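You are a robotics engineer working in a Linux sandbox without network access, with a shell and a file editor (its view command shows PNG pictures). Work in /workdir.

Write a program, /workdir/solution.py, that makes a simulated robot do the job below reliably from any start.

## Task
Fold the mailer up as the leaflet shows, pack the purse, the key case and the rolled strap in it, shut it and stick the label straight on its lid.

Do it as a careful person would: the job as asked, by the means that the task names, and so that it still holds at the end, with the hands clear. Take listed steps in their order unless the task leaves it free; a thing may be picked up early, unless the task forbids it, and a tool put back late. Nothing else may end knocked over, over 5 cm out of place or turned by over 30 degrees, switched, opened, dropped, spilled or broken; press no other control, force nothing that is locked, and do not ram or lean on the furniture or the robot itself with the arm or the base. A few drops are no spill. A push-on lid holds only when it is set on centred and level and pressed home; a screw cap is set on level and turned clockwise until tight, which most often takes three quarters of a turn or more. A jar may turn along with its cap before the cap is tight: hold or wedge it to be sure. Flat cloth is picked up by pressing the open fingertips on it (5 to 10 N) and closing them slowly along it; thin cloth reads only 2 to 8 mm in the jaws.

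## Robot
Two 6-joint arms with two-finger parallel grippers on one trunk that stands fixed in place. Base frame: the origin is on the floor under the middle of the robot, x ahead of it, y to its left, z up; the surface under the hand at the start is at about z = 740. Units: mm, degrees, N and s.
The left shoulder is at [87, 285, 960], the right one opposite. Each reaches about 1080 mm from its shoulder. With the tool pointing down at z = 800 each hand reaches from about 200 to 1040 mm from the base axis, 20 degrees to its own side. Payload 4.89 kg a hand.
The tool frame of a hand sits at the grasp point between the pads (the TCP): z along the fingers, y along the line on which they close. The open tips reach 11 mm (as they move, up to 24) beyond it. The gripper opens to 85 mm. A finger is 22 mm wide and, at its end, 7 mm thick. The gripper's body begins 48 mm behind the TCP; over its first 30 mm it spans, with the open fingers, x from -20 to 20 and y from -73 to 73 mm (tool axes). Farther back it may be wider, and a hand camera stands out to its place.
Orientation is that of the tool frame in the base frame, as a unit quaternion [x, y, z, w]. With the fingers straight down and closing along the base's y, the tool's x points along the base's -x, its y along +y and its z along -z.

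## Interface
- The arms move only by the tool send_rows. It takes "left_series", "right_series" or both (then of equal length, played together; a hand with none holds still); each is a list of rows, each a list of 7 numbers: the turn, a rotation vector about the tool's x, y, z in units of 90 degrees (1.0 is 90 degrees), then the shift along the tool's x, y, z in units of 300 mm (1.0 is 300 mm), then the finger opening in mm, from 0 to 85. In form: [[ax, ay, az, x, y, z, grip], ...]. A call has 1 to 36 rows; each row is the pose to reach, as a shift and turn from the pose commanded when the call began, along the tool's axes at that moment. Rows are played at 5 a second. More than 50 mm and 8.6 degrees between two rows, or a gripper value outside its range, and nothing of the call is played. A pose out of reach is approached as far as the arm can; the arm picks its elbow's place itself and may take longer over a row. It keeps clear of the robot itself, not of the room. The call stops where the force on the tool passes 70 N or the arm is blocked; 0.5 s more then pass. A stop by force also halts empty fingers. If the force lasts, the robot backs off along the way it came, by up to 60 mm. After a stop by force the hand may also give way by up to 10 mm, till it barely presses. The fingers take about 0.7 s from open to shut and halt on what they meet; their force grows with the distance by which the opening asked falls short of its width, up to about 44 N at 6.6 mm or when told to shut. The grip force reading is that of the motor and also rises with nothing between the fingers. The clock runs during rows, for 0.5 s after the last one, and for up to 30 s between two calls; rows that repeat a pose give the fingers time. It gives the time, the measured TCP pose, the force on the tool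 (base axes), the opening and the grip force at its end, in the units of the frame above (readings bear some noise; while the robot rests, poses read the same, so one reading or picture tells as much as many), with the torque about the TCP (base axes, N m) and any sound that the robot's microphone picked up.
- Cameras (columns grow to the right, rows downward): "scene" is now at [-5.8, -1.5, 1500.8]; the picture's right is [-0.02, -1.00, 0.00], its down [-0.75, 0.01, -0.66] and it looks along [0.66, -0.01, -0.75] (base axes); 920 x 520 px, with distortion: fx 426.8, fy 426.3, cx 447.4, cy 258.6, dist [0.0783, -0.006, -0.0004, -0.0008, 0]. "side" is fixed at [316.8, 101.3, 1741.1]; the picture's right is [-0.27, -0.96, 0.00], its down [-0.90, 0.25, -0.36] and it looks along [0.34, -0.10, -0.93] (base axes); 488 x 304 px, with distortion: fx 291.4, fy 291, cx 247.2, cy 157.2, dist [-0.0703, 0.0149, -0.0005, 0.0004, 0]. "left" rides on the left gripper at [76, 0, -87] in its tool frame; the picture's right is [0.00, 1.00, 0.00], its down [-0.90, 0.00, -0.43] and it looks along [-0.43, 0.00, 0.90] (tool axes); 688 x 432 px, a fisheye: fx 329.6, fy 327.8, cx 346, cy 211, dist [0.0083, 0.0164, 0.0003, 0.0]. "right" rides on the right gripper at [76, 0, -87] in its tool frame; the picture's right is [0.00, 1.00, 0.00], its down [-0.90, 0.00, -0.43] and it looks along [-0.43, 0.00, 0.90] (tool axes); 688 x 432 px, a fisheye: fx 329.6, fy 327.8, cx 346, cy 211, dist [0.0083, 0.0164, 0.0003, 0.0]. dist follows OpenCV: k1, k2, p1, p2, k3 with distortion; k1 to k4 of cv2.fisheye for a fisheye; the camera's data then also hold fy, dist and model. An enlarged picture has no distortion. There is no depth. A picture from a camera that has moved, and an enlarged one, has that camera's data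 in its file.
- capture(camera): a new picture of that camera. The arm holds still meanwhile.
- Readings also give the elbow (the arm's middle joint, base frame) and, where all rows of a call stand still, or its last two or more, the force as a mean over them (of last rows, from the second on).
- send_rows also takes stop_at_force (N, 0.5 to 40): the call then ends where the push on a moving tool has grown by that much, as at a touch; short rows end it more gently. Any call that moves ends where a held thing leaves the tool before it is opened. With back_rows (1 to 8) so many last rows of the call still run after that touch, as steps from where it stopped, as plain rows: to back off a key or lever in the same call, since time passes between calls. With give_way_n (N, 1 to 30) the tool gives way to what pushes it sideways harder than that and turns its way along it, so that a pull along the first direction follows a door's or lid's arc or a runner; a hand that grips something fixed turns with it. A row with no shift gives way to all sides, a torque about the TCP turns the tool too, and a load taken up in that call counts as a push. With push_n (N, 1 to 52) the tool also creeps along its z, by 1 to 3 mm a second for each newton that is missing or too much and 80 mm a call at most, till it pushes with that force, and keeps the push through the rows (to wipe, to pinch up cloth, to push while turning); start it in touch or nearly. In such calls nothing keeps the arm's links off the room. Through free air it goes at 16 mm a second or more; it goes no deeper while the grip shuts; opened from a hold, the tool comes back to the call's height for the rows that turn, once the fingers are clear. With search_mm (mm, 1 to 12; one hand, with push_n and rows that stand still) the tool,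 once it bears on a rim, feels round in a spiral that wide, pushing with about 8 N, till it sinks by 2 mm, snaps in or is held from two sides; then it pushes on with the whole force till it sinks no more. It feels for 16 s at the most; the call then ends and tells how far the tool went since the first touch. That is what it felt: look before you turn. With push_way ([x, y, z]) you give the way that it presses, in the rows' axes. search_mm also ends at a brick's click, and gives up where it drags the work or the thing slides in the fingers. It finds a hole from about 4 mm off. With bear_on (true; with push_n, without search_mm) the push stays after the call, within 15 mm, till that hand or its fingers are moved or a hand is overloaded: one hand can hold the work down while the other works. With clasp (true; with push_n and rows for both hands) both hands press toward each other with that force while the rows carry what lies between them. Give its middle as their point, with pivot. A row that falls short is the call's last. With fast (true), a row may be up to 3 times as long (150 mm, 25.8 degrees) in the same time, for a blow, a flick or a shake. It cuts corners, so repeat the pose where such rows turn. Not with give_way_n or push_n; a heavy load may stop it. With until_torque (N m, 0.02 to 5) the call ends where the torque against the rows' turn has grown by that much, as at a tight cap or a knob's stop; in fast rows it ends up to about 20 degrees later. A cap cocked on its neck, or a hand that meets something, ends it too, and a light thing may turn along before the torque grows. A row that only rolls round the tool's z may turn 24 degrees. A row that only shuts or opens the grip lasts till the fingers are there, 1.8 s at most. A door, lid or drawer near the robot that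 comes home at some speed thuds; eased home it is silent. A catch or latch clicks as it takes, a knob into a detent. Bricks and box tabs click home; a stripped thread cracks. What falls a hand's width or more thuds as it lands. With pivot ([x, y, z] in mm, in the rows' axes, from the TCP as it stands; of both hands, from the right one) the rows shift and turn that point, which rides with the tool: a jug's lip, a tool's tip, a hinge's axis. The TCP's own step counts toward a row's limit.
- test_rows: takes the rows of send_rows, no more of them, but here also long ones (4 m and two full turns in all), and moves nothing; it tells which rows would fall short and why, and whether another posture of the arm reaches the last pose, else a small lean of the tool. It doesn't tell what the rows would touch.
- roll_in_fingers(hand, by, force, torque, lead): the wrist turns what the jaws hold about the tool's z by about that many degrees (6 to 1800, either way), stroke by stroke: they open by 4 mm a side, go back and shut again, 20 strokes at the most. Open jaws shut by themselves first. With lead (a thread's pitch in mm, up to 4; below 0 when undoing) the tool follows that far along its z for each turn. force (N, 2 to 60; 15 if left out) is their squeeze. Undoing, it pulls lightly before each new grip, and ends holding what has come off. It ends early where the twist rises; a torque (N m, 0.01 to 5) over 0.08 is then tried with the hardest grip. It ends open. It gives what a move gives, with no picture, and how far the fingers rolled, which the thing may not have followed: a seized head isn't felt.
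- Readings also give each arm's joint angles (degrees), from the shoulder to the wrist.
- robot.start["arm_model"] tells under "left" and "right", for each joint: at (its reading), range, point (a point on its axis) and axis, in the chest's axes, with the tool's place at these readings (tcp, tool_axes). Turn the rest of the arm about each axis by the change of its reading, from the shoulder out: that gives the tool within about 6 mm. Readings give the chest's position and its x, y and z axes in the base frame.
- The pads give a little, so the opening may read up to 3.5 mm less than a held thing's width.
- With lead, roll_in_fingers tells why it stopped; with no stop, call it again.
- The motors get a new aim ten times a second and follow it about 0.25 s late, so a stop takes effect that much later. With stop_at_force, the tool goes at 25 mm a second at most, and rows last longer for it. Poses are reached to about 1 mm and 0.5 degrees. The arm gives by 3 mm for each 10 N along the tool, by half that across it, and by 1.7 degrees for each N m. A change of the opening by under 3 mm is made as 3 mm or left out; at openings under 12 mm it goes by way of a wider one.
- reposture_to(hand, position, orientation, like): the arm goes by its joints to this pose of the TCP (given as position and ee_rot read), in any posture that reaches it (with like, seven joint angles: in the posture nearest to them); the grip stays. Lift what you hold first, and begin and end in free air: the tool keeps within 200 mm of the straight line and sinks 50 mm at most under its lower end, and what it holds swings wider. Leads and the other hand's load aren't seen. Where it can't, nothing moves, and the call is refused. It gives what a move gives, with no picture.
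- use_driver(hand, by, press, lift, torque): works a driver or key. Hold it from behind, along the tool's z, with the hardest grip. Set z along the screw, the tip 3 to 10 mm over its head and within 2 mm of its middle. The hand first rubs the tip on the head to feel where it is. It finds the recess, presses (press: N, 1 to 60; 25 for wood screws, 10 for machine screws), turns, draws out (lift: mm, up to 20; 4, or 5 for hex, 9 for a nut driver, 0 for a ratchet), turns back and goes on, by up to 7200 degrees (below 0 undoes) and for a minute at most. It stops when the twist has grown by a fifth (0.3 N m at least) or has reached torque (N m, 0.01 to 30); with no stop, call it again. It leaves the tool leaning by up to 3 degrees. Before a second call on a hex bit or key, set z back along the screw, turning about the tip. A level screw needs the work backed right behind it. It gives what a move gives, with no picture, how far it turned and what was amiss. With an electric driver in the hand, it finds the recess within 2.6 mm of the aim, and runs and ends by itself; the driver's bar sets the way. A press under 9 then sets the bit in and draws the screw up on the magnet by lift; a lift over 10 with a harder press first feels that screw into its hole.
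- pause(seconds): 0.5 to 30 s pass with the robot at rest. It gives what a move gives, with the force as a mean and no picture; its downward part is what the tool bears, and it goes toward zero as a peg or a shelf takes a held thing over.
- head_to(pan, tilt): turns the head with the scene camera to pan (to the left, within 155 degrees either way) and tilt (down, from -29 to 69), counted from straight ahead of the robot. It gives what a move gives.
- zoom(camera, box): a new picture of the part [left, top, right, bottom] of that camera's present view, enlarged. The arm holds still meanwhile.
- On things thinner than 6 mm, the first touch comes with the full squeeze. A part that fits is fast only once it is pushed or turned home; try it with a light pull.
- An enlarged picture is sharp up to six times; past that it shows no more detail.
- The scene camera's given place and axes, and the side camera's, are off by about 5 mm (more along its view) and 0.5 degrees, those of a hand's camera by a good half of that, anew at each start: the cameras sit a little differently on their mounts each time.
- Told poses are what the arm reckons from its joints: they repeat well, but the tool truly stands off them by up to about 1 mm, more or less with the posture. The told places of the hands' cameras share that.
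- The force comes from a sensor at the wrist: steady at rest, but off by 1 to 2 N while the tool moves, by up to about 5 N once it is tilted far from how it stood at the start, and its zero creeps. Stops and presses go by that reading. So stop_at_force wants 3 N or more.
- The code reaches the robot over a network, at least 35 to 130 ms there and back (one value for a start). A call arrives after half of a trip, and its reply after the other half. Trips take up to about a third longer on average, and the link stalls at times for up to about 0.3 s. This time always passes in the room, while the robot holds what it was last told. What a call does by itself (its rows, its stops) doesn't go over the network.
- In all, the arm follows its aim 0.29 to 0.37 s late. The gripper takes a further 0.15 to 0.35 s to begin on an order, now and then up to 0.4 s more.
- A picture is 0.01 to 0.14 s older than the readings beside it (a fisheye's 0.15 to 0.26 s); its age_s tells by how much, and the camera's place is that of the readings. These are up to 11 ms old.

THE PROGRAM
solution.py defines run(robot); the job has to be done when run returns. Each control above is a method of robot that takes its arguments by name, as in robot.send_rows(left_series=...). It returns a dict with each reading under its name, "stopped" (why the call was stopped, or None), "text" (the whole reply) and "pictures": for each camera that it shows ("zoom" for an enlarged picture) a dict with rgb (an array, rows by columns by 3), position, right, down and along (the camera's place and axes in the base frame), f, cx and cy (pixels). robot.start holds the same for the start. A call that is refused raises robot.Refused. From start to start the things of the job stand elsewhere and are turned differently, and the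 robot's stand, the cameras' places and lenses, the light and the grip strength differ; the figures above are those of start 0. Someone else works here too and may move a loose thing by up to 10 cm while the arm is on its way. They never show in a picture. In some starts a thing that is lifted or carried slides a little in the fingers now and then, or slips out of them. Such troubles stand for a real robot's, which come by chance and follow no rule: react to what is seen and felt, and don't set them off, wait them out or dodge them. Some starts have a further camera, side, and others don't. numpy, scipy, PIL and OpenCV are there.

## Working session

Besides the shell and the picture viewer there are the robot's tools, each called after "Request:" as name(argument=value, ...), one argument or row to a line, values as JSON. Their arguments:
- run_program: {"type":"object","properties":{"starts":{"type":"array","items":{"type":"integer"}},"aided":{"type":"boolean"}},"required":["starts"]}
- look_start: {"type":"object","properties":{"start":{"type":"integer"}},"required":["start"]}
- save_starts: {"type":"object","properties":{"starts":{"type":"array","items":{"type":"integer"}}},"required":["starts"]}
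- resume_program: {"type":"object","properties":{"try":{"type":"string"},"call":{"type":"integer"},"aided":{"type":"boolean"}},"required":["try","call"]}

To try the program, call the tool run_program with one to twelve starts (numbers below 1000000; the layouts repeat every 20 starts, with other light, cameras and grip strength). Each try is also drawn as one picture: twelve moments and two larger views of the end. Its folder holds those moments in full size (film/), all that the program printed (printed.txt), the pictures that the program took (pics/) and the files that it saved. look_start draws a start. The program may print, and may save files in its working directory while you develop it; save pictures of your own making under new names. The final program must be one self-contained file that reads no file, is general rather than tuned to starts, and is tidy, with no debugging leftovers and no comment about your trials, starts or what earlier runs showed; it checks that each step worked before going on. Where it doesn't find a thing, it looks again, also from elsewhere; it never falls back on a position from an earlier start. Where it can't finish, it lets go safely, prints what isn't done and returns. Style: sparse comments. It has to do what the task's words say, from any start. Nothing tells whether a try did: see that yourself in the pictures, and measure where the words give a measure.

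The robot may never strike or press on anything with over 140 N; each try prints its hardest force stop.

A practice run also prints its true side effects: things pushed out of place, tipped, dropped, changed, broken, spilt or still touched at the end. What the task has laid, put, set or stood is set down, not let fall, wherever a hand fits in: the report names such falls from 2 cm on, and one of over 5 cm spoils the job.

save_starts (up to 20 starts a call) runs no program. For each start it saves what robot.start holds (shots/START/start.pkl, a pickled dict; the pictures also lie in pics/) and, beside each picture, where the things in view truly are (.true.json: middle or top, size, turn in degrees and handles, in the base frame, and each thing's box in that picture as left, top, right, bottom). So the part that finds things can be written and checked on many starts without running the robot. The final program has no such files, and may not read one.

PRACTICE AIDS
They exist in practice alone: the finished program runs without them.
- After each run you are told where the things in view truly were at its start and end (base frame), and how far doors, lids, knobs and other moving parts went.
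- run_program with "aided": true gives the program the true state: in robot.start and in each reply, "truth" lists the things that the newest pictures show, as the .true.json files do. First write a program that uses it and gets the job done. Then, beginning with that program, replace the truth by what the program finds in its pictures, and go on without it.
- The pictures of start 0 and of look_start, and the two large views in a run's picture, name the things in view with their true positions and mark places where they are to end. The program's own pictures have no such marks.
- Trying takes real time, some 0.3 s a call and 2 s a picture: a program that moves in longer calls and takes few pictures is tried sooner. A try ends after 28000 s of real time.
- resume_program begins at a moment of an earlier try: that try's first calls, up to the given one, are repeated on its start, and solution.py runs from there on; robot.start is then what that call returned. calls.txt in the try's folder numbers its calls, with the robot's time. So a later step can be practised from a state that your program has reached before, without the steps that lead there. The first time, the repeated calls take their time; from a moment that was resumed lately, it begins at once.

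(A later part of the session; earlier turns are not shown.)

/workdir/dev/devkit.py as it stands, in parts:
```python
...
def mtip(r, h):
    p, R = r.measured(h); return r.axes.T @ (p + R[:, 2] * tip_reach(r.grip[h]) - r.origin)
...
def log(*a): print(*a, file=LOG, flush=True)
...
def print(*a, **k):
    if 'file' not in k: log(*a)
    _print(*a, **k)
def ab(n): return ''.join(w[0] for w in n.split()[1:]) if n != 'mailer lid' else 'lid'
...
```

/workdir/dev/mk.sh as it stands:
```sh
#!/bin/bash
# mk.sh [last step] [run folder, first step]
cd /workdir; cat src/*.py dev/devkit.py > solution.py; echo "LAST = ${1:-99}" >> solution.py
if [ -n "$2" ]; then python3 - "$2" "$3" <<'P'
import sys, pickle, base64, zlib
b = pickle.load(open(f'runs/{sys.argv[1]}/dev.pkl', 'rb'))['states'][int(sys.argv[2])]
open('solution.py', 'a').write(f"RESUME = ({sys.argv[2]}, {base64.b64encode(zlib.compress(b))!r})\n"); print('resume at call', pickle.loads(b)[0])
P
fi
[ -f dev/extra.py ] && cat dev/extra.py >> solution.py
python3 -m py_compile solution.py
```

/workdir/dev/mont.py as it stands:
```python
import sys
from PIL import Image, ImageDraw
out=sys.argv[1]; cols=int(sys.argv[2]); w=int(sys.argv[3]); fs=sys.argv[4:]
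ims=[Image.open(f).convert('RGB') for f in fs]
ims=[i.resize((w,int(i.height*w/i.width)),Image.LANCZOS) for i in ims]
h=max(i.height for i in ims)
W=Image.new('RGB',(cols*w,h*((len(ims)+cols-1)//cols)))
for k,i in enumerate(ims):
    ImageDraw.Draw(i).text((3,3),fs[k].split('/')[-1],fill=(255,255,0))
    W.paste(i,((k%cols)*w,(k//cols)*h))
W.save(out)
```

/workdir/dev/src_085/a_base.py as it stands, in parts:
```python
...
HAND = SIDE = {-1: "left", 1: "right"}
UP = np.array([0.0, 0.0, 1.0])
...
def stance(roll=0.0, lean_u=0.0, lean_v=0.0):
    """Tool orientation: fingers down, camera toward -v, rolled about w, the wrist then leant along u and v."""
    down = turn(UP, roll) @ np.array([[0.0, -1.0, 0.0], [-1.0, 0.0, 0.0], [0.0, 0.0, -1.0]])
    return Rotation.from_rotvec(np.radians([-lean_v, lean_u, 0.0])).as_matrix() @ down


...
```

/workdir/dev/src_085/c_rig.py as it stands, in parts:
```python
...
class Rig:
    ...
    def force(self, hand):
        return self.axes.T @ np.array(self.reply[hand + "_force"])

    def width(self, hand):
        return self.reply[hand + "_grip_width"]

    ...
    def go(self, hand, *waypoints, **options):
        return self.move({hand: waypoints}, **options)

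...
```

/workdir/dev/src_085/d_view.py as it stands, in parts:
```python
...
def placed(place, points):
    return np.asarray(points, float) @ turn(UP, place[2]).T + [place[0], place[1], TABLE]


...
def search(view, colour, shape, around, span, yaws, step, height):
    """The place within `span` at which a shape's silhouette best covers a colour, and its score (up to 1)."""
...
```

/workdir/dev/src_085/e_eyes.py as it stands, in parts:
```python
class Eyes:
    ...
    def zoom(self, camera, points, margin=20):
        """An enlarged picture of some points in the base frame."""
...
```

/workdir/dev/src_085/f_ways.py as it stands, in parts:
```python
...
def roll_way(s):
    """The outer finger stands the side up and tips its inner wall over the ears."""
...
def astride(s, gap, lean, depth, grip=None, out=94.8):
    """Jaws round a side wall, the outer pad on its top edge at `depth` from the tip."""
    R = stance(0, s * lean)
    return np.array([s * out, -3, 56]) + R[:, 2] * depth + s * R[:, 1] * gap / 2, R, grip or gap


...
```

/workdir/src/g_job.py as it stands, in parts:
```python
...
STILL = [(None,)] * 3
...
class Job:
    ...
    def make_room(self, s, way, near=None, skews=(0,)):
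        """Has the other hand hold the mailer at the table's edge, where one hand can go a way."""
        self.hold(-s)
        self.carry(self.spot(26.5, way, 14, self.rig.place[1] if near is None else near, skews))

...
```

View /workdir/pics/m.png

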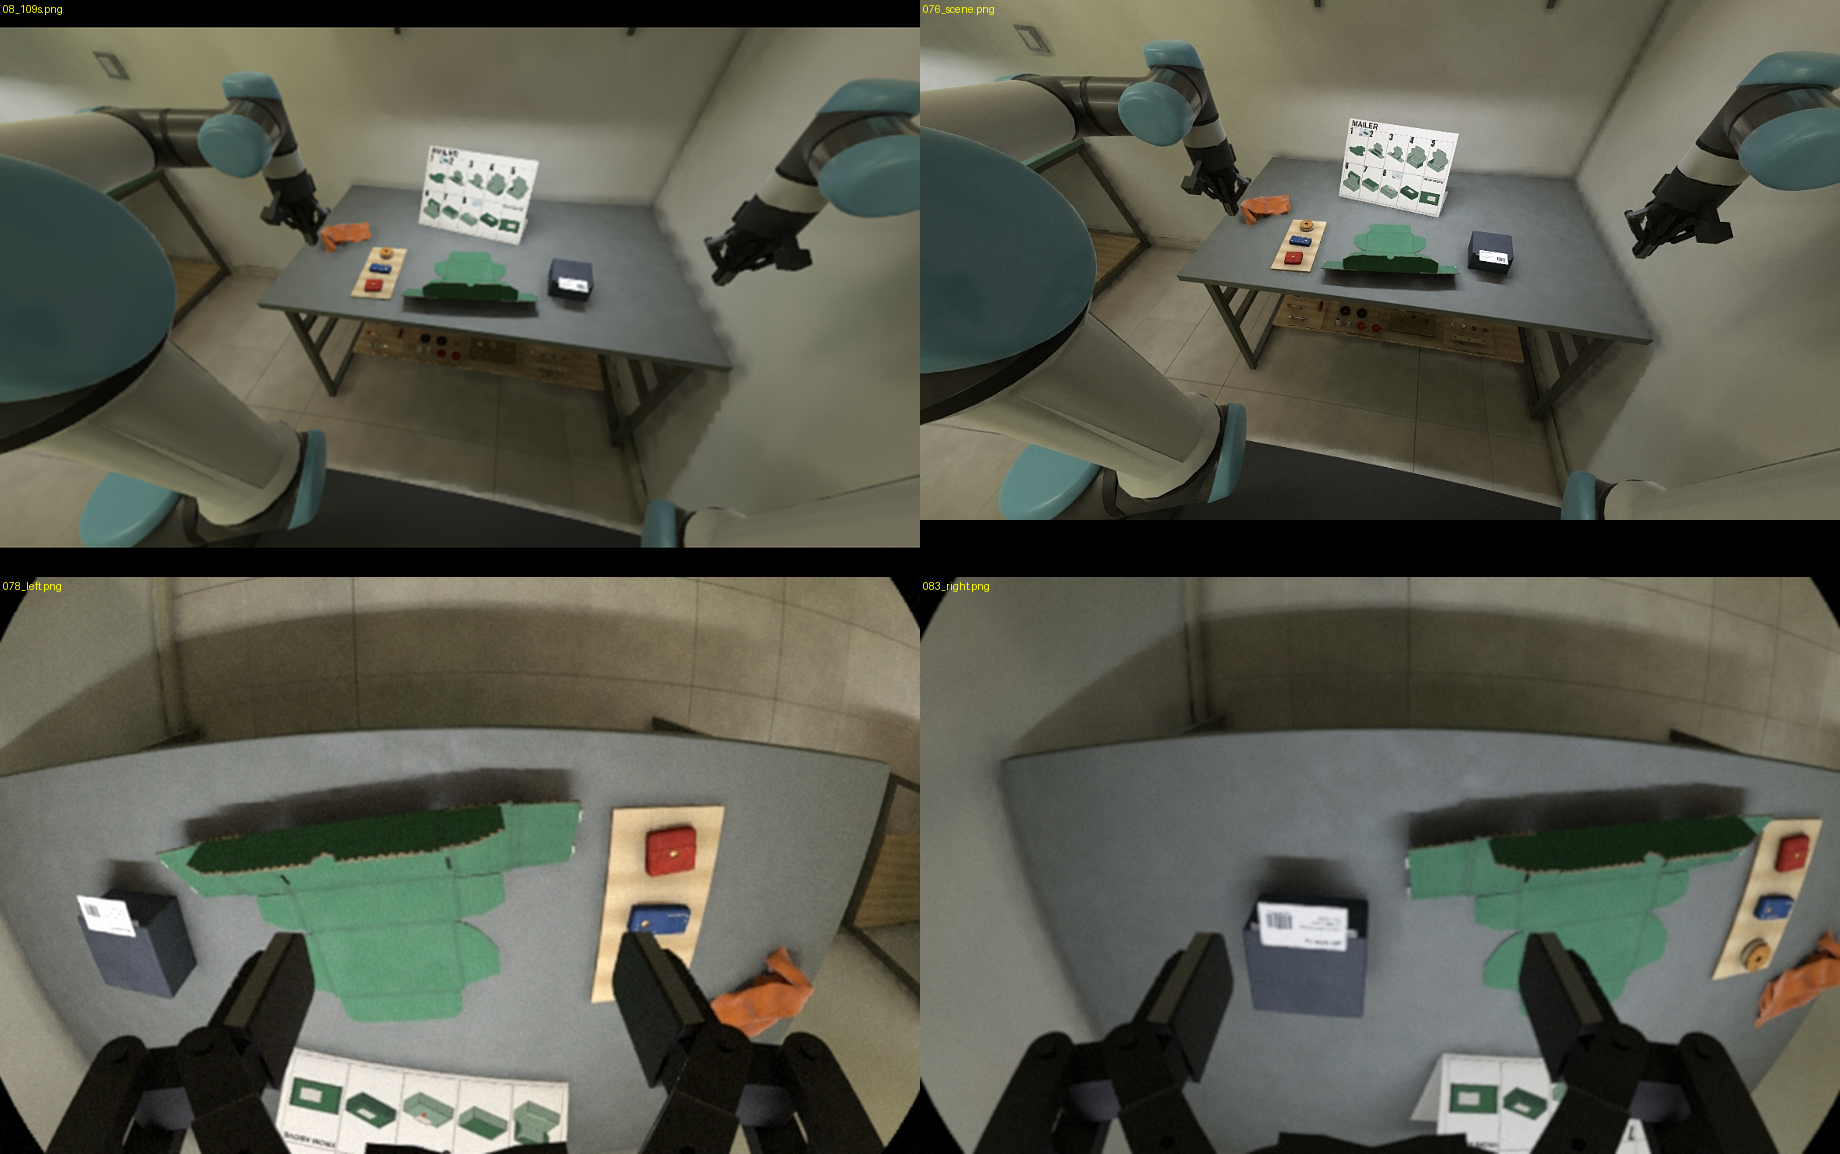

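```bash
cd /workdir/runs/086_start394011/pics && python3 ../../../dev/mont.py /workdir/pics/m.png 3 620 113_zoom.png 117_zoom.png 123_zoom.png 127_zoom.png 146_zoom.png 153_zoom.png; cd /workdir; cat dev/devkit.py
```

```text
import time, pickle, base64, sys, zlib, traceback
np.set_printoptions(precision=1, suppress=True, linewidth=200)
def mtip(r, h):
    p, R = r.measured(h); return r.axes.T @ (p + R[:, 2] * tip_reach(r.grip[h]) - r.origin)
LOG = open('log.txt', 'w')
def log(*a): print(*a, file=LOG, flush=True)
class Counted:
    def __init__(s, robot, n=0): s.r, s.n, s.start, s.Refused, s.truth, s.peak = robot, n, robot.start, robot.Refused, {}, 0
    def __getattr__(s, k):
        def call(**kw):
            s.n += 1
            out = getattr(s.r, k)(**kw)
            if 'truth' in out and k in ('zoom', 'capture'): s.truth = {t['name']: t for t in out['truth']}; TRUTHS.append((s.n, k, kw.get('camera'), s.truth))
            for l in out['text'].split('\n'):
                if l.startswith('heard') or 'short' in l or (k == 'send_rows' and out.get('stopped') and 'stopped' in l.lower() and not l.startswith('stops so')): log(f'    #{s.n} >', l[:230 if 'short' in l else 90])
            return out
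        return call
TRUTHS, LOOKS = [], []
SHARE = [0]
_refine = refine
def refine(*a, **k):
    out = _refine(*a, **k); SHARE[0] = max(SHARE[0], out[1]); return out
_fold_angle = fold_angle
def fold_angle(*a):
    out = _fold_angle(*a); log('  angle', a[-1], out); return out
_lid_angle = lid_angle
def lid_angle(*a):
    out = _lid_angle(*a); log('  angle lid', out); return out
def peek(job, tag, cams=('scene',), keys=('lid', 'tuck', 'back wall', 'front wall')):
    rig = job.rig; T = {}
    for c in cams:
        job.eyes.zoom(c, placed(rig.place, [[0, 0, 60]]), 110); T.update(job.robot.truth)
    job.robot.truth = T
    log(tag, 'box', true_local(job, 'mailer'), *[f"{h[0].upper()}{mtip(rig, h)}F{rig.force(h)}w{rig.width(h):.1f}" for h in HANDS], hinges({k: v for k, v in T.items() if any(x in k for x in keys)}))
def true_local(job, name):
    t = job.robot.truth.get(name)
    if not t: return None
    sh, yaw = job.rig.local(np.array([*t['centre'][:2], t['yaw']])); return np.r_[sh[:2], t['centre'][2] - TABLE, yaw, t.get('tilt', 0)]
_sight = Job.sight
def sight(self, item, place, rest, *a):
    out = _sight(self, item, place, rest, *a); name = [k for k, v in ITEMS.items() if v is item][0]; sh, yaw = self.rig.local(out[0])
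    log(f'  sight#{self.robot.n} {name} rest{rest:.0f}', np.r_[sh[:2], yaw], f'sh{out[1]:.2f} true', true_local(self, name), 'from', self.rig.local(place)[0][:2]); return out
Job.sight = sight
_sl = Job.sight_label
def sight_label(self, *a):
    out = _sl(self, *a); log(f'  label#{self.robot.n} {a[0]}', out[0][:2], f'{out[1]:.1f} sh{out[2]:.2f} true', true_local(self, 'label')); return out
Job.sight_label = sight_label
_print = print
def print(*a, **k):
    if 'file' not in k: log(*a)
    _print(*a, **k)
def ab(n): return ''.join(w[0] for w in n.split()[1:]) if n != 'mailer lid' else 'lid'
def hinges(T): return ' '.join(f"{ab(n)}={t['now']:.0f}" for n, t in sorted(T.items()) if 'now' in t and abs(t['now']) > 1.6)
_look = Job.look
def look(self):
    free = [n for n in ("front", "back", "left outer", "right outer", "tuck") if n in self.folds and n not in self.locked]
    SHARE[0] = 0
    try: return _look(self)
    finally:
        T = self.robot.truth; m = T.get('mailer'); r = self.rig
        err = np.r_[-r.local(np.array([*m['centre'][:2], m['yaw']]))[0][:2], wrap(r.place[2] - m['yaw'])] if m else ''
        LOOKS.append(dict(n=self.robot.n, step=STEP[0], folds=dict(self.folds), place=r.place, free=free, truth=T, fix=dict(self.eyes.fix), tint=dict(self.eyes.tint), npic=len(TRUTHS)))
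        log(f"  look#{self.robot.n} {sys._getframe(1).f_code.co_name} {r.place} err{err} sh{SHARE[0]:.2f}", *[f'{k[0]}~{self.folds[k]:.0f}' for k in free], f"t{m['tilt']}" if m and m['tilt'] else '', '|', hinges(T))
Job.look = look
_move = Rig.move
def move(self, paths, **kw):
    try: return _move(self, paths, **kw)
    finally:
        f = sys._getframe(1)
        while f.f_code.co_name in ('go', 'shift', 'bear', 'press', 'lift', 'in_table_frame', 'bring'): f = f.f_back
        print(f"#{self.robot.n} t{self.reply['clock']:.0f} {f.f_code.co_name}:{f.f_lineno}", *[f"{h[0].upper()}{mtip(self, h).round()}F{self.force(h)}w{self.width(h):.1f}" for h in paths], file=MOVES, flush=True)
Rig.move = move
MOVES = open('moves.txt', 'w')
STEP = [0]; STATES = {}
def freeze(job):
    d = {k: v for k, v in job.__dict__.items() if k not in ('robot', 'rig', 'eyes')}
    r = {k: v for k, v in job.rig.__dict__.items() if k != 'robot'}; r['reply'] = {k: v for k, v in r['reply'].items() if k not in ('pictures', 'truth', 'arm_model')}
    e = {k: v for k, v in job.eyes.__dict__.items() if k not in ('rig', 'whole')}
    w = {c: ({k: x for k, x in v.__dict__.items() if k not in ('rgb', 'maps')}, v.rgb.shape) for c, v in job.eyes.whole.items()}
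    return pickle.dumps((job.robot.n, d, r, e, w))
def thaw(robot, blob):
    n, d, r, e, w = pickle.loads(blob)
    job, rig, eyes = Job.__new__(Job), Rig.__new__(Rig), Eyes.__new__(Eyes)
    robot = Counted(robot, n); job.skew = None; job.__dict__.update(d, robot=robot, rig=rig, eyes=eyes); rig.__dict__.update(r, robot=robot); eyes.__dict__.update(e, rig=rig, whole={})
    for c, (x, shape) in w.items():
        v = eyes.whole[c] = View.__new__(View); v.__dict__.update(x, rgb=np.zeros(shape, np.uint8), maps={})
    return job
RESUME, LAST = None, 99
def run(robot):
    first, job = (RESUME[0], thaw(robot, zlib.decompress(base64.b64decode(RESUME[1])))) if RESUME else (0, Job(Counted(robot)))
    try:
        for i, (name, step, *args) in enumerate(job.steps()):
            if i < first: continue
            STEP[0] = i; STATES[i] = freeze(job)
            if i > LAST: break
            log(f"== {i} {name} call {job.robot.n} t{job.rig.reply['clock']:.0f}")
            if not job.attempt(name, step, *args): log('GAVE UP'); break
        else: log('DONE', job.rig.reply['clock'])
    except Exception as e:
        log('TROUBLE', job.robot.n, repr(e), traceback.format_exc().split('\n')[-5:-2] if not isinstance(e, Trouble) else '')
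        job.eyes.zoom('scene', placed(job.rig.place, [[0, 20, 50]]), 200); log(hinges(job.robot.truth))
    finally:
        pickle.dump(dict(states=STATES, looks=LOOKS, truths=TRUTHS), open('dev.pkl', 'wb'))
```

View /workdir/pics/m.png

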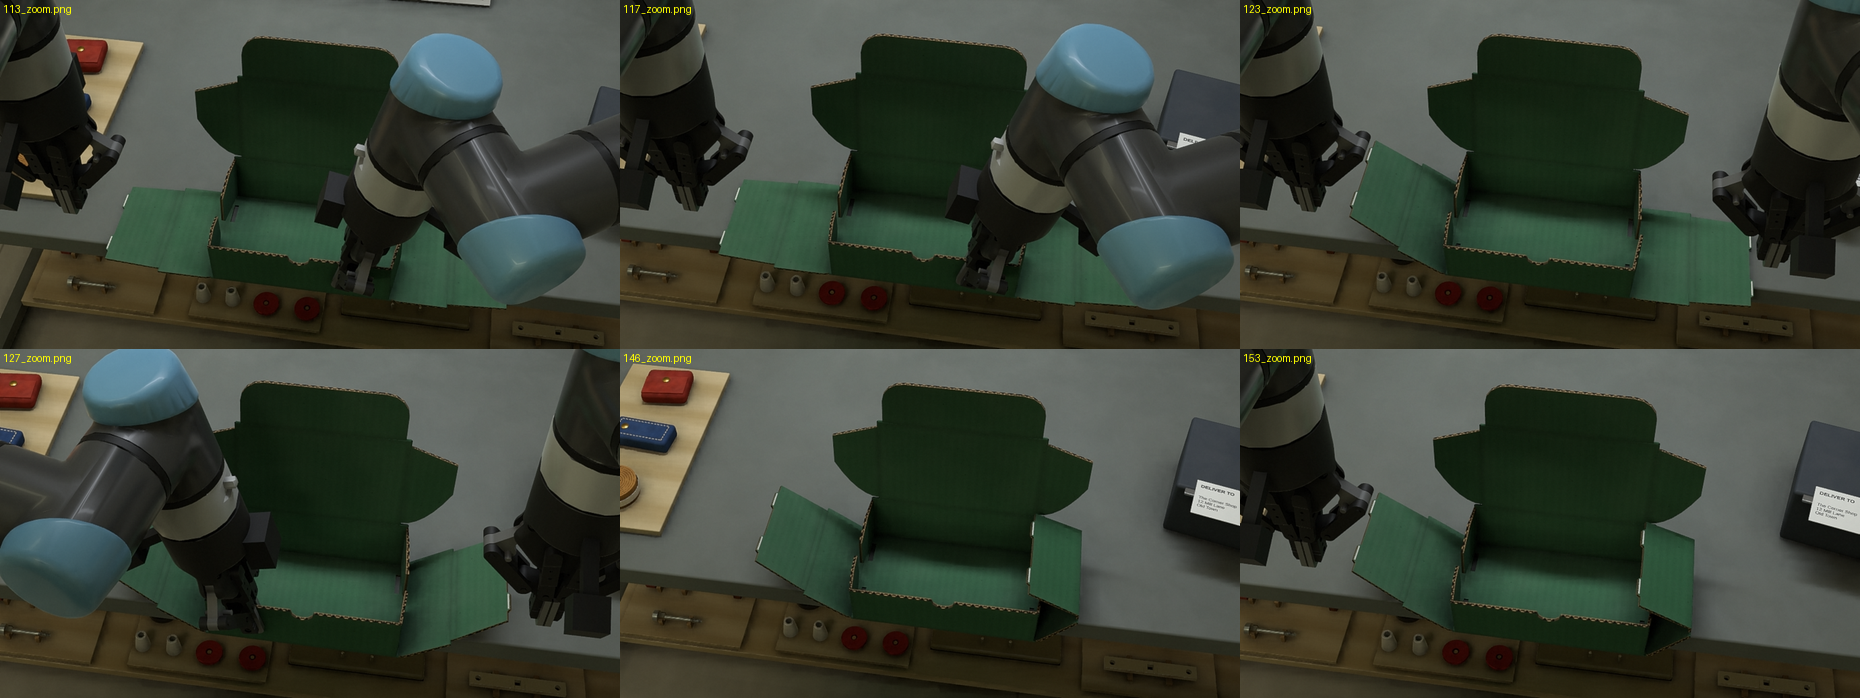

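```bash
cd /workdir && cp solution.py dev/final_086.py && dev/mk.sh 11 && grep -h "fold_front" runs/08[14]_*/moves.txt | grep -E " R.*" | awk 'NR%3==2' | head -5; grep -h -E "roll_in" runs/084_start207014/moves.txt | cut -c1-150
```

```text
#49 t101 fold_front:969 R[ 51. -22.  27.]F[  2.7 -11.4   7.1]w0.0
#46 t89 fold_front:967 R[  50. -130.  -37.]F[ 0.7 -1.   0.8]w0.0
#67 t172 fold_front_ear:992 R[200. -80. 129.]F[-0.1 -0.2 -0.4]w0.0
#58 t117 fold_front:971 R[ 130. -101.  130.]F[-1.5 -0.5 -0.7]w0.0
#56 t104 fold_front:969 R[ 50. -22.  28.]F[ 0.4 -7.3  9.4]w0.0
#102 t277 roll_in:1023 R[79. -6. 57.]F[-0.4 -0.3  2.3]w55.7
#103 t280 roll_in:1024 R[93. -3. 25.]F[-5.2 -2.3 11.8]w18.7
#104 t283 roll_in:1026 R[90. -4. 32.]F[ 0.8 -0.8 -0.5]w9.7
#105 t286 roll_in:1028 R[90. -2. 11.]F[ 2.2 -0.2 15.6]w9.7
#106 t288 roll_in:1029 R[90. -4. 81.]F[-0.4 -0.4 -0.2]w23.5
#107 t289 roll_in:1030 R[86. -1. 61.]F[ 0.4 -0.5  0. ]w0.0
#108 t296 roll_in:1031 R[85. -0. 56.]F[-0.2 -4.8 19.7]w0.0
#109 t298 roll_in:1032 R[200. -81. 126.]F[-0.8  0.1 -0.2]w0.0
#115 t316 roll_in:1023 L[-80.  -4.  56.]F[0.5 0.2 1.9]w55.2
#116 t319 roll_in:1024 L[-92.  -2.  26.]F[ 6.1 -1.5 13.4]w20.5
#118 t323 roll_in:1026 L[-90.  -3.  32.]F[-1.2  0.7 -0.9]w9.7
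#119 t325 roll_in:1028 L[-90.  -1.  10.]F[-1.7  1.4 14. ]w9.7
#120 t328 roll_in:1029 L[-90.  -3.  81.]F[ 0.4  1.  -0.4]w23.5
#121 t329 roll_in:1030 L[-86.  -0.  61.]F[0.1 1.  0. ]w0.0
#122 t336 roll_in:1031 L[-85.   0.  56.]F[ 1.3 -4.3 21.3]w0.0
#123 t338 roll_in:1032 L[-200.  -81.  128.]F[ 0.1  1.  -0.6]w0.0
```

Request:
run_program(
  starts=[394011,405014],
  aided=true,
)

```text
start 394011: the program ran to its end; ended at 421 s after 176 calls; force stops 3, the hardest at 74 N; side effects: none; picture: runs/087_start394011/film.png
truly, at the start (base frame, mm): mailer middle [639.0, 181.0, 741.0], turned -127.0 degrees; purse middle [747.0, 443.0, 758.0], turned 96.0 degrees; mailer inside top [642.0, 179.0, 743.0], turned -127.0 degrees; key case middle [662.0, 443.0, 758.0], turned 85.0 degrees; rolled strap middle [577.0, 444.0, 759.0], turned -90.0 degrees; label middle [596.0, -219.0, 815.0], turned -103.0 degrees; order board middle [662.0, 443.0, 744.0], turned 90.0 degrees; mailer right inner wall middle [530.0, 35.0, 741.0], turned to 0.0 degrees (shut 90.0, open 0.0); label feeder middle [655.0, -232.0, 777.0], turned -103.0 degrees; mailer right wall top middle [548.0, 59.0, 741.0], turned to 0.0 degrees (shut 90.0, open 0.0); mailer right back ear middle [635.0, 42.0, 741.0], turned to 0.0 degrees (shut 90.0, open 0.0); mailer left front ear middle [642.0, 320.0, 741.0], turned to -0.0 degrees (shut 90.0, open 0.0); mailer right outer wall middle [566.0, 84.0, 741.0], turned to -0.0 degrees (shut 90.0, open 0.0); mailer right lid wing middle [708.0, 2.0, 741.0], turned to 0.0 degrees (shut 90.0, open 0.0); mailer front wall middle [574.0, 229.0, 741.0], turned to 0.0 degrees (shut 90.0, open 0.0); mailer right front ear middle [506.0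, 138.0, 741.0], turned to -0.0 degrees (shut 90.0, open 0.0)
truly, at the end (base frame, mm): mailer middle [513.0, 91.0, 741.0], turned -89.0 degrees; purse middle [747.0, 443.0, 758.0], turned 96.0 degrees; mailer inside top [517.0, 91.0, 743.0], turned -89.0 degrees; key case middle [662.0, 443.0, 758.0], turned 85.0 degrees; rolled strap middle [577.0, 444.0, 759.0], turned -90.0 degrees; label middle [596.0, -219.0, 815.0], turned -103.0 degrees; mailer left lid wing middle [573.0, 194.0, 850.0], turned to 0.4 degrees (shut 90.0, open 0.0); mailer left inner wall middle [512.0, 257.0, 792.0], turned to 1.0 degrees (shut 90.0, open 0.0); order board middle [662.0, 443.0, 744.0], turned 90.0 degrees; mailer left wall top middle [512.0, 233.0, 775.0], turned to 0.8 degrees (shut 90.0, open 0.0); mailer tuck flap middle [579.0, 92.0, 925.0], turned to 0.1 degrees (shut 90.0, open 0.0); label feeder middle [655.0, -232.0, 777.0], turned -103.0 degrees; mailer left outer wall middle [512.0, 208.0, 757.0], turned to 34.4 degrees (shut 90.0, open 0.0); mailer left back ear middle [545.0, 183.0, 769.0], turned to 85.7 degrees (shut 90.0, open 0.0); mailer left front ear middle [480.0, 184.0, 769.0], turned to 82.9 degrees (shut 90.0, open 0.0); mailer lid middle [574.0, 92.0, 849.0], turned to -0.8 degrees (shut 90.0, open 0.0)
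truly, parts that move: mailer right inner wall turns from 90 (shut) to 0 (open) degrees: 0 at the start, -31.5 to 117 on the way, 7.1 at the end; mailer right wall top turns from 90 (shut) to 0 (open) degrees: 0 at the start, 0 to 155 on the way, 91.1 at the end; mailer right back ear turns from 90 (shut) to 0 (open) degrees: 0 at the start, -29.8 to 91.9 on the way, 85.8 at the end; mailer left front ear turns from 90 (shut) to 0 (open) degrees: -0 at the start, -23.8 to 86.9 on the way, 82.9 at the end; mailer right outer wall turns from 90 (shut) to 0 (open) degrees: -0 at the start, -0.1 to 90.4 on the way, 31.9 at the end; mailer right lid wing turns from 90 (shut) to 0 (open) degrees: 0 at the start, 0 to 0.1 on the way, 0.1 at the end; mailer front wall turns from 90 (shut) to 0 (open) degrees: 0 at the start, 0 to 144.8 on the way, 86.3 at the end; mailer right front ear turns from 90 (shut) to 0 (open) degrees: -0 at the start, -23.8 to 90 on the way, 81.5 at the end
Trying to roll in the right side: the tabs haven't clicked home
Trying to roll in the right side: stopped in row 12 (right hand): the force on the tool passed its limit at 70 N (the readings are from after the stop); the commanded pose is now the measured one
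Trying to roll in the right side: stopped in row 10 (right hand): the force on the tool passed its limit at 74 N (the readings are from after the stop); the commanded pose is now the measured one
Trying to roll in the right side: stopped in row 12 (right hand): the force on the tool passed its limit at 70 N (the readings are from after the stop); the commanded pose is now the measured one

start 405014: the program ran to its end; ended at 288 s after 109 calls; force stops 0; side effects: parcel front is still touched; picture: runs/087_start405014/film.png
truly, at the start (base frame, mm): mailer middle [684.0, 69.0, 741.0], turned -105.0 degrees; purse middle [702.0, 385.0, 758.0], turned -81.0 degrees; mailer inside top [688.0, 68.0, 743.0], turned -105.0 degrees; key case middle [787.0, 389.0, 758.0], turned -92.0 degrees; rolled strap middle [872.0, 394.0, 759.0], turned 93.0 degrees; label middle [752.0, -240.0, 815.0], turned -94.0 degrees; mailer right inner wall middle [636.0, -106.0, 741.0], turned to 0.0 degrees (shut 90.0, open 0.0); mailer right wall top middle [644.0, -77.0, 741.0], turned to 0.0 degrees (shut 90.0, open 0.0); mailer right front ear middle [577.0, -19.0, 741.0], turned to -0.0 degrees (shut 90.0, open 0.0); mailer left front ear middle [637.0, 200.0, 741.0], turned to -0.0 degrees (shut 90.0, open 0.0); mailer right outer wall middle [652.0, -47.0, 741.0], turned to -0.0 degrees (shut 90.0, open 0.0); mailer left inner wall middle [733.0, 245.0, 741.0], turned to 0.0 degrees (shut 90.0, open 0.0); mailer left wall top middle [725.0, 216.0, 741.0], turned to 0.0 degrees (shut 90.0, open 0.0); mailer right back ear middle [731.0, -61.0, 741.0], turned to 0.0 degrees (shut 90.0, open 0.0); mailer left outer wall middle [717.0, 186.0, 741.0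], turned to -0.0 degrees (shut 90.0, open 0.0); order board middle [787.0, 389.0, 744.0], turned -87.0 degrees
truly, at the end (base frame, mm): mailer middle [612.0, 84.0, 742.0], turned -90.0 degrees; purse middle [702.0, 385.0, 758.0], turned -81.0 degrees; mailer inside top [616.0, 84.0, 743.0], turned -90.0 degrees; key case middle [787.0, 389.0, 758.0], turned -92.0 degrees; rolled strap middle [872.0, 394.0, 759.0], turned 93.0 degrees; label middle [752.0, -240.0, 815.0], turned -94.0 degrees; mailer left front ear middle [581.0, 175.0, 768.0], turned to 85.1 degrees (shut 90.0, open 0.0); mailer front wall middle [558.0, 83.0, 769.0], turned to 90.2 degrees (shut 90.0, open 0.0); mailer left outer wall middle [611.0, 199.0, 758.0], turned to 37.1 degrees (shut 90.0, open 0.0); mailer left back ear middle [643.0, 176.0, 768.0], turned to 85.6 degrees (shut 90.0, open 0.0); mailer left wall top middle [611.0, 224.0, 777.0], turned to 1.2 degrees (shut 90.0, open 0.0); mailer back wall middle [667.0, 84.0, 769.0], turned to 88.0 degrees (shut 90.0, open 0.0); mailer left inner wall middle [611.0, 247.0, 796.0], turned to 1.3 degrees (shut 90.0, open 0.0); mailer lid middle [669.0, 84.0, 849.0], turned to 0.5 degrees (shut 90.0, open 0.0); mailer left lid wing middle [669.0, 186.0, 850.0], turned to 0.5 degrees (shut 90.0, open 0.0); mailer right front ear middle [582.0, -7.0, 768.0], turned to 89.5 degrees (shut 90.0, open 0.0)
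truly, parts that move: mailer right inner wall turns from 90 (shut) to 0 (open) degrees: 0 at the start, -0.1 to 106.7 on the way, 86.5 at the end; mailer right wall top turns from 90 (shut) to 0 (open) degrees: 0 at the start, 0 to 93.9 on the way, 93.9 at the end; mailer right front ear turns from 90 (shut) to 0 (open) degrees: -0 at the start, -17.3 to 90 on the way, 89.5 at the end; mailer left front ear turns from 90 (shut) to 0 (open) degrees: -0 at the start, -17.3 to 85.1 on the way, 85.1 at the end; mailer right outer wall turns from 90 (shut) to 0 (open) degrees: -0 at the start, -0 to 90.4 on the way, 90.4 at the end; mailer left inner wall turns from 90 (shut) to 0 (open) degrees: 0 at the start, 0 to 1.4 on the way, 1.3 at the end; mailer left wall top turns from 90 (shut) to 0 (open) degrees: 0 at the start, -0.6 to 1.3 on the way, 1.2 at the end; mailer right back ear turns from 90 (shut) to 0 (open) degrees: 0 at the start, -27.8 to 90 on the way, 90 at the end
```

```bash
cd /workdir; grep -A7 "== 9" runs/087_start394011/log.txt | cut -c1-200; grep -A12 "== 10" runs/087_start394011/log.txt | cut -c1-200; grep -E "roll_in|hold:" runs/087_start394011/moves.txt | sed -n 9,24p | cut -c1-150; echo; grep -E "fold_front:" runs/087_start405014/moves.txt; grep -A3 "== 2" runs/087_start405014/log.txt | cut -c1-200
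```

```text
== 9 raise the left side call 84 t233
  look#86 carry [512.   60.  -90.1] err[-1.   1.  -0.1] sh0.64 f~89 b~83  | bw=82 fw=90 lfe=83 rbe=86 rfe=82
  look#88 raise_side [512.4  59.8 -90.1] err[-0.8  1.4 -0.1] sh0.62 f~89 b~83 l~37  | bw=82 fw=90 lfe=85 rbe=86 rfe=82
== 10 raise the right side call 88 t245
  look#91 hold [512.6  59.9 -90. ] err[-0.9  1.6 -0. ] sh0.81 f~86 b~82 l~37  | lfe=83 low=37 rfe=82
  look#94 raise_side [514.2  60.9 -90.3] err[-0.9  1.2 -0.3] sh0.58 f~89 b~82 l~35 r~37  | bw=81 fw=90 lbe=86 lfe=84 low=36 rfe=84
== 11 roll in the right side call 94 t266
Trying to roll in the right side: the tabs haven't clicked home
== 10 raise the right side call 88 t245
  look#91 hold [512.6  59.9 -90. ] err[-0.9  1.6 -0. ] sh0.81 f~86 b~82 l~37  | lfe=83 low=37 rfe=82
  look#94 raise_side [514.2  60.9 -90.3] err[-0.9  1.2 -0.3] sh0.58 f~89 b~82 l~35 r~37  | bw=81 fw=90 lbe=86 lfe=84 low=36 rfe=84
== 11 roll in the right side call 94 t266
Trying to roll in the right side: the tabs haven't clicked home
  look#110 find_all [514.3  60.4 -90.1] err[-0.4  1.3 -0.1] sh0.69 f~86 b~85 l~36 r~46  | lbe=86 lfe=83 low=36
  look#117 hold [514.1  60.3 -90.1] err[-0.3  1.1 -0.1] sh0.69 f~86 b~85 l~36 r~46  | bw=85 fw=86 lbe=86 lfe=83 low=36
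    #120 > stopped in row 12 (right hand): the force on the tool passed its limit at 70 N (the readin
Trying to roll in the right side: stopped in row 12 (right hand): the force on the tool passed its limit at 70 N (the readings are from after the stop); the commanded pose is now the measured one
    #122 > stopped in row 1 (right hand): the force on the tool changed by as much as was asked; the 
  look#131 find_all [516.6  76.  -89.8] err[-1.   1.6  0.2] sh0.72 f~83 b~87 l~35 r~37  | lbe=86 lfe=83 low=35
  look#138 hold [516.4  75.9 -89.8] err[-0.9  1.4  0.2] sh0.72 f~83 b~87 l~35 r~37  | bw=86 fw=83 lbe=86 lfe=83 low=35
  look#141 carry [516.2  77.2 -89.9] err[-1.2  2.2  0.1] sh0.52 f~89 b~86 l~34 r~38  | bw=85 fw=90 lbe=86 lfe=84 low=35 rfe=85
#97 t278 roll_in:1024 R[90. -3. 31.]F[ 2.9  0.7 -0.1]w9.1
#98 t281 roll_in:1026 R[90. -2. 10.]F[ 5.8 -0.5 15.9]w9.1
#99 t283 roll_in:1027 R[90. -3. 81.]F[ 0.3 -0.3 -0.8]w23.9
#100 t285 roll_in:1028 R[86. -0. 62.]F[-0.5 -0.2  0.6]w0.0
#101 t292 roll_in:1029 R[84. -0. 58.]F[-2.8 -2.3 19.2]w0.0
#102 t293 roll_in:1030 R[201. -80. 128.]F[-0.9 -0.   0. ]w0.0
#116 t310 hold:912 L[-200.  -80.  130.]F[-0.3  0.1  0.3]w0.0
#118 t316 hold:916 L[-45. -54.  23.]F[-1.4 -0.6  3.6]w2.9
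#119 t322 roll_in:1021 R[80. -7. 55.]F[0.3 0.1 1.2]w55.7
#120 t325 roll_in:1022 R[95. -4. 45.]F[ 4.  -1.6  6.7]w20.3
#137 t346 hold:912 L[-200.  -79.  129.]F[-0.7  0.7  0.4]w0.0
#139 t352 hold:916 L[-45. -52.  21.]F[-1.5  0.   1.9]w2.9
#144 t364 roll_in:1021 R[80. -4. 56.]F[-0.4  0.1  1.5]w55.3
#145 t367 roll_in:1022 R[100.  -1.  36.]F[21.5 -5.4 41. ]w22.8
#146 t370 roll_in:1024 R[98.  0. 38.]F[23.2  2.  14.8]w21.3
#147 t373 roll_in:1026 R[99.  1. 37.]F[ 3.4 -3.1  5.2]w21.3

#53 t96 fold_front:965 R[  52. -130.  -38.]F[-0.4  2.  -0.3]w0.0
#54 t98 fold_front:966 L[-46.  22.   6.]F[-0.4  0.3  0.4]w0.0
#55 t100 fold_front:966 L[-45.  23.   2.]F[ -3.  -11.7  39.6]w0.0
#56 t105 fold_front:967 R[ 50. -21.  28.]F[-0.4 -6.7  7. ]w0.0
#58 t119 fold_front:969 R[ 131. -101.  129.]F[-1.1  0.2  0. ]w0.0
#59 t120 fold_front:970 L[-45.  23.  72.]F[-0.3  0.1 -0.6]w0.0
== 2 fold up the front wall call 52 t93
  look#60 expect [670.7  67.1 -89.6] err[-1.1  0.7 -0.6] sh0.59 f~85 b~33  | bw=33 fw=84 lfe=-6 rfe=-6
  angle front 84
== 3 fold up the back wall call 60 t120
```

```bash
cd /workdir && cat > dev/roll.py <<'E'
import glob,re,sys
for d in sorted(sum([glob.glob(f'runs/{a}_*') for a in sys.argv[1:]],[])):
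    try: M=open(d+'/moves.txt').read().split('\n')
    except: continue
    L=[l for l in M if ' roll_in:' in l]
    if not L: continue
    lo=min(int(re.search(r'roll_in:(\d+)',l).group(1)) for l in L)
    out=''
    for l in L:
        n=int(re.search(r'roll_in:(\d+)',l).group(1))-lo
        m=re.search(r'([LR])\[([^\]]*)\]F\[([^\]]*)\]w([\d.]+)',l)
        p=[float(x) for x in m.group(2).split()]; f=[float(x) for x in m.group(3).split()]
        if n==0: out+=' |'+m.group(1)
        if n in (1,3,5,8): out+=f" {abs(p[0]):.0f},{p[2]:.0f}:{f[0]*(1 if m.group(1)=='R' else -1):.0f},{f[2]:.0f}w{float(m.group(4)):.0f}"
    print(d[5:].replace('start',''),out)
E
python3 dev/roll.py 081 084 087 | cut -c1-240
```

```text
081_108009  |R 95,20:-0,-0w18 91,32:2,-1w10 91,7:5,9w9 86,61:1,-0w0 |L 93,26:-0,19w15 90,31:-2,-1w10 90,9:0,16w9 86,60:1,0w0
081_11018  |R 93,25:-4,12w21 90,32:0,-0w10 90,7:1,10w9 86,61:-0,-0w0 |L 89,27:-12,18w26 90,32:0,0w10 91,7:2,11w9 86,61:0,0w0
081_119016  |R 93,25:-4,14w19 90,32:0,0w10 90,7:3,11w9 86,61:-0,-0w0 |L 89,27:-11,18w25 90,31:1,-5w10 90,8:2,10w9 86,62:-0,-1w0
081_31007  |R 94,23:1,9w20 90,31:3,-0w10 90,6:5,5w10 86,61:0,0w0 |L 89,26:-10,14w26 90,31:2,-4w10 90,9:2,13w9 86,61:0,0w0
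081_64002  |R 93,23:-4,8w20 90,31:1,-2w9 90,7:2,8w9 |R 94,20:-4,2w18 90,31:-3,1w10 89,8:-1,13w9 87,60:-1,2w0 |L 89,27:-10,19w24 90,30:1,-4w9 90,8:2,11w9 86,60:-1,0w0
081_75003  |R 90,27:-6,17w22 90,32:3,-3w9 89,11:5,20w9 85,61:0,1w0 |L 88,27:-12,17w26 90,30:-2,-0w10 90,12:-1,20w9 87,61:1,-0w0
081_86005  |R 93,25:-3,12w20 90,31:1,-4w9 90,9:2,12w9 86,61:1,1w0 |L 89,27:-12,16w26 91,30:1,-4w9 90,8:3,12w9 87,61:0,0w0
081_97006  |R 94,23:-3,10w20 91,31:3,-2w10 90,9:3,12w10 86,61:-0,1w0 |L 89,28:-10,16w24 90,32:0,-4w10 90,10:1,11w9 87,63:0,-0w0
084_141008  |R 90,27:-10,15w25 91,32:1,-3w10 90,7:2,7w9 85,56:-1,20w0 |L 89,27:-10,15w26 89,30:-2,-3w12 90,6:0,8w9 85,57:1,22w0
084_163019  |R 91,27:-6,18w20 89,31:0,0w9 90,10:-1,16w9 85,57:-0,20w0 |L 89,28:-10,18w25 90,31:2,0w9 90,14:4,23w9 85,56:-1,19w0
084_174000  |R 89,28:-7,17w24 90,31:3,-3w10 90,9:4,12w10 84,55:1,20w0 |L 89,27:-14,14w26 90,31:-3,-4w10 89,10:-0,16w9 86,57:-1,21w0
084_185004  |R 90,27:-11,14w24 90,32:1,-3w9 90,8:2,11w9 85,56:-0,19w0 |L 89,27:-12,16w26 91,31:-1,-4w10 90,8:1,11w9 86,56:-1,20w0
084_196011  |R 90,27:-10,13w25 90,32:1,-3w10 91,8:2,9w9 85,57:2,20w0 |L 88,27:-9,13w27 90,31:2,-2w10 90,8:3,10w9 85,56:0,19w0
084_207014  |R 93,25:-5,12w19 90,32:1,-0w10 90,11:2,16w10 85,56:-0,20w0 |L 92,26:-6,13w20 90,32:1,-1w10 90,10:2,14w10 85,56:-1,21w0
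084_218017  |R 90,28:-9,19w23 91,31:2,-2w9 90,15:3,28w10 85,56:-1,20w0 |L 93,24:-3,15w18 91,32:-4,1w10 90,10:-1,18w10 86,58:-1,20w0
084_64002  |R 94,20:1,1w18 90,31:1,0w10 90,8:2,11w10 85,56:-1,21w0 |L 89,27:-9,16w24 90,32:1,-1w9 89,12:3,16w10 84,57:-0,20w0
087_394011  |R 92,24:-4,10w20 90,31:3,-0w9 90,10:6,16w9 84,58:-3,19w0 |R 95,45:4,7w20 |R 100,36:22,41w23 98,38:23,15w21 99,37:3,5w21 |R 91,48:4,6w18
087_405014  |R 95,19:1,-0w17 90,32:2,-0w10 90,8:5,10w9 85,56:0,19w0
```

```bash
cd /workdir && for d in runs/08[0147]_*; do echo -n "${d:5} "; awk '/^== /{s=$2} /look#/ && s>=3 && s<=12 {match($0,/b~[0-9]+/); b=substr($0,RSTART+2,RLENGTH-2); if (match($0,/bw=[0-9]+/)) t=substr($0,RSTART+3,RLENGTH-3); else t="-"; last[s]=b"/"t} /Trying/{printf "!%s ",s} END{for(i=3;i<=12;i++) printf "%d:%s ",i,last[i]; print ""}' $d/log.txt; done; sed -n '/== 3/,/== 9/p' runs/087_start394011/log.txt | cut -c1-170; grep stand_back runs/087_start394011/moves.txt
```

```text
080_start11018 !14 !14 !14 !14 !14 !14 3:90/- 4:84/83 5:79/79 6:79/78 7:78/78 8:86/86 9:84/84 10:84/83 11:88/88 12:90/89 
080_start12019 3:89/- 4:84/84 5:80/79 6:79/79 7:77/77 8:84/85 9:84/84 10:83/82 11:89/88 12:90/89 
080_start20001 3:89/- 4:86/86 5:82/82 6:81/81 7:81/80 8:85/85 9:84/84 10:84/83 11:89/88 12:90/89 
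080_start31007 !0 !0 !0 !0 3: 4: 5: 6: 7: 8: 9: 10: 11: 12: 
080_start42008 !11 3:89/- 4:84/83 5:79/78 6:79/78 7:78/78 8:86/86 9:85/84 10:83/83 11:89/88 12:90/89 
080_start5010 3:90/- 4:86/86 5:82/81 6:81/80 7:79/79 8:85/84 9:84/84 10:83/83 11:88/88 12:90/89 
080_start53012 3:90/- 4:84/84 5:82/81 6:81/81 7:79/79 8:84/84 9:84/84 10:83/82 11:88/88 12:90/89 
080_start7013 !14 3:90/- 4:84/84 5:80/79 6:79/79 7:79/78 8:86/86 9:85/85 10:84/84 11:88/88 12:90/89 
081_start108009 3:91/- 4:87/86 5:82/81 6:81/81 7:80/80 8:85/84 9:84/84 10:84/83 11:89/88 12:90/90 
081_start11018 3:89/- 4:84/84 5:76/76 6:77/77 7:78/78 8:85/85 9:84/84 10:83/83 11:88/88 12:90/89 
081_start119016 !16 3:90/- 4:84/83 5:82/81 6:80/80 7:80/80 8:85/84 9:84/83 10:83/83 11:88/88 12:90/89 
081_start31007 3:89/- 4:84/84 5:77/77 6:78/78 7:78/78 8:86/85 9:84/84 10:83/82 11:88/88 12:90/89 
081_start64002 !11 3:89/- 4:86/85 5:80/79 6:79/79 7:75/75 8:85/85 9:84/84 10:83/82 11:89/88 12:90/89 
081_start75003 3:89/- 4:85/84 5:81/80 6:80/80 7:79/79 8:84/84 9:84/83 10:83/83 11:88/88 12:90/89 
081_start86005 3:90/- 4:85/85 5:78/78 6:78/78 7:78/77 8:85/85 9:84/84 10:83/83 11:88/88 12:90/89 
081_start97006 3:89/- 4:84/83 5:78/78 6:78/78 7:77/77 8:85/85 9:84/84 10:82/82 11:88/88 12:90/89 
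084_start141008 3:90/- 4:83/83 5:81/80 6:80/80 7:80/80 8:85/84 9:84/84 10:83/83 11:88/88 12:90/89 
084_start163019 3:89/- 4:85/85 5:82/82 6:81/81 7:79/78 8:85/86 9:85/84 10:84/83 11:89/88 12:90/89 
084_start174000 3:89/- 4:84/84 5:78/77 6:78/78 7:81/80 8:85/84 9:84/84 10:83/83 11:88/88 12:90/89 
084_start185004 3:89/- 4:84/83 5:80/80 6:80/79 7:77/76 8:86/85 9:84/83 10:83/82 11:88/88 12:89/89 
084_start196011 3:90/- 4:85/84 5:76/75 6:76/76 7:78/77 8:86/85 9:84/84 10:83/83 11:89/88 12:90/89 
084_start207014 3:89/- 4:84/83 5:77/77 6:78/77 7:76/76 8:86/85 9:84/84 10:83/83 11:89/88 12:90/89 
084_start218017 3:90/- 4:86/86 5:84/77 6:78/77 7:77/77 8:85/85 9:84/84 10:83/83 11:87/88 12:89/89 
084_start64002 3:89/- 4:84/83 5:76/75 6:76/75 7:73/72 8:85/85 9:84/84 10:82/82 11:87/88 12:90/89 
087_start394011 !11 !11 !11 !11 3:90/- 4:84/84 5:80/80 6:80/79 7:79/79 8:84/83 9:83/82 10:82/81 11:85/85 12: 
087_start405014 3:89/- 4:86/85 5:80/79 6:79/79 7:78/78 8:86/85 9:85/84 10:83/82 11:89/88 12: 
== 3 fold up the back wall call 53 t119
  look#61 fold_back [566.4  87.5 -89.4] err[-0.5  1.4 -0.4] sh0.63 f~86 b~90  | lbe=-14 lfe=-10 rfe=-10
== 4 fold in the right front ear call 61 t159
  look#63 hold [566.5  87.6 -89.4] err[-0.5  1.5 -0.4] sh0.62 f~86 b~90  | lfe=-10 rfe=-10
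  look#66 carry [514.2  89.1 -90.1] err[-1.1  1.2 -0.1] sh0.54 f~89 b~85  | bw=85 fw=90 lbe=-14 lfe=-10 rfe=-10
  look#68 expect [513.4  88.7 -90.1] err[-0.7  1.4 -0.1] sh0.56 f~89 b~84  | bw=84 fw=90 lbe=-14 lfe=-10 rfe=82
  angle right front ear 82
== 5 fold in the right back ear call 68 t180
  look#70 carry [512.4 115.5 -90.1] err[-0.5  1.4 -0.1] sh0.54 f~89 b~84  | bw=83 fw=90 lbe=-14 lfe=-10 rfe=82
  look#73 expect [512.2 115.8 -90.1] err[-0.8  1.2 -0.1] sh0.59 f~89 b~80  | bw=80 fw=90 lbe=-14 lfe=-10 rfe=82
  angle right back ear 86
== 6 fold in the left front ear call 73 t194
  look#76 hold [512.3 115.8 -90.2] err[-0.8  1.3 -0.2] sh0.74 f~86 b~80  | lfe=-10 rfe=82
  look#79 expect [513.4 115.3 -90.2] err[-0.3  1.4 -0.2] sh0.56 f~89 b~80  | bw=79 fw=90 lfe=83 rbe=86 rfe=82
  angle left front ear 84
== 7 fold in the left back ear call 79 t215
  look#82 expect [513.3 115.  -90.1] err[-1.   1.3 -0.1] sh0.60 f~89 b~79  | bw=79 fw=90 lfe=83 rbe=86 rfe=82
  angle left back ear 86
== 8 stand the back wall upright call 82 t226
  look#84 stand_back [513.2 115.  -90.1] err[-1.   1.2 -0.1] sh0.60 f~89 b~84  | bw=83 fw=90 lfe=83 rbe=86 rfe=82
== 9 raise the left side call 84 t233
#83 t233 stand_back:1004 L[-200.  -79.  130.]F[0.1 0.1 0.3]w0.0
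```

```bash
cd /workdir && for d in runs/084_*; do echo -n "${d:5} "; for n in $(grep -E "> heard" $d/log.txt | grep -i click | sed -E 's/ *#([0-9]+).*/\1/'); do grep -h "^#$n " $d/moves.txt | awk '{printf "%s ",$3}'; done; echo; done; grep -h heard runs/084_start207014/log.txt; cat > dev/extra.py <<'E'

def pk(job, tag, s=1):
    rig = job.rig
    job.eyes.zoom('left' if s > 0 else 'right', placed(rig.place, [[s * 85, 0, 20]]), 45); T = dict(job.robot.truth)
    job.eyes.zoom('scene', placed(rig.place, [[s * 80, 0, 25]]), 50); T.update(job.robot.truth)
    h = HAND[s]
    log(tag, f"{mtip(rig, h)}F{rig.force(h)}w{rig.width(h):.1f} c{rig.clicks}", ' '.join(f"{ab(n)}={t['now']:.1f}" for n, t in sorted(T.items()) if 'now' in t and ('left' not in n) and 'lid' not in n and 'tuck' not in n))
def roll_in(self, s):
    rig, hand = self.rig, HAND[s]
    self.make_room(s, roll_way(s))
    rig.go(hand, *roll_way(s)); pk(self, 'rolled')
    rig.go(hand, astride(s, 44, -3, 10, out=97), astride(s, 36, -7, 22, out=96), astride(s, 26, -12, 32),
           astride(s, 17.5, -14, 35), (None,), step=5, swing=3); pk(self, 'astride')
    rig.go(hand, astride(s, 13, 0, 30), astride(s, 13, 0, 24), astride(s, 9.5, 0, 24, 7), *STILL[1:],
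           step=5, swing=3); pk(self, 'pinched')
    rig.go(hand, astride(s, 9.5, 0, 53, 7), step=3); pk(self, 'down')
    rig.go(hand, astride(s, 9.5, 0, 46, 7), astride(s, 9.5, 0, 46, 24), (None,), astride(s, 9.5, 0, -25, 24)); pk(self, 'off')
    rig.go(hand, ([s * 86, 0, 75], stance(), 0), ([s * 86, 0, 61],), (None,))
    rig.go(hand, *STILL * 10, push_n=20, push_way=-UP); pk(self, 'pressed')
Job.roll_in = roll_in
E
dev/mk.sh 11 087_start394011 11
```

```text
084_start141008 roll_in:1028 roll_in:1028 
084_start163019 roll_in:1028 roll_in:1028 
084_start174000 roll_in:1028 roll_in:1028 
084_start185004 roll_in:1031 roll_in:1028 
084_start196011 roll_in:1028 roll_in:1028 
084_start207014 roll_in:1028 roll_in:1028 
084_start218017 roll_in:1028 roll_in:1028 
084_start64002 roll_in:1031 roll_in:1028 
    #105 > heard: click, click
    #119 > heard: click, click
resume at call 94
```

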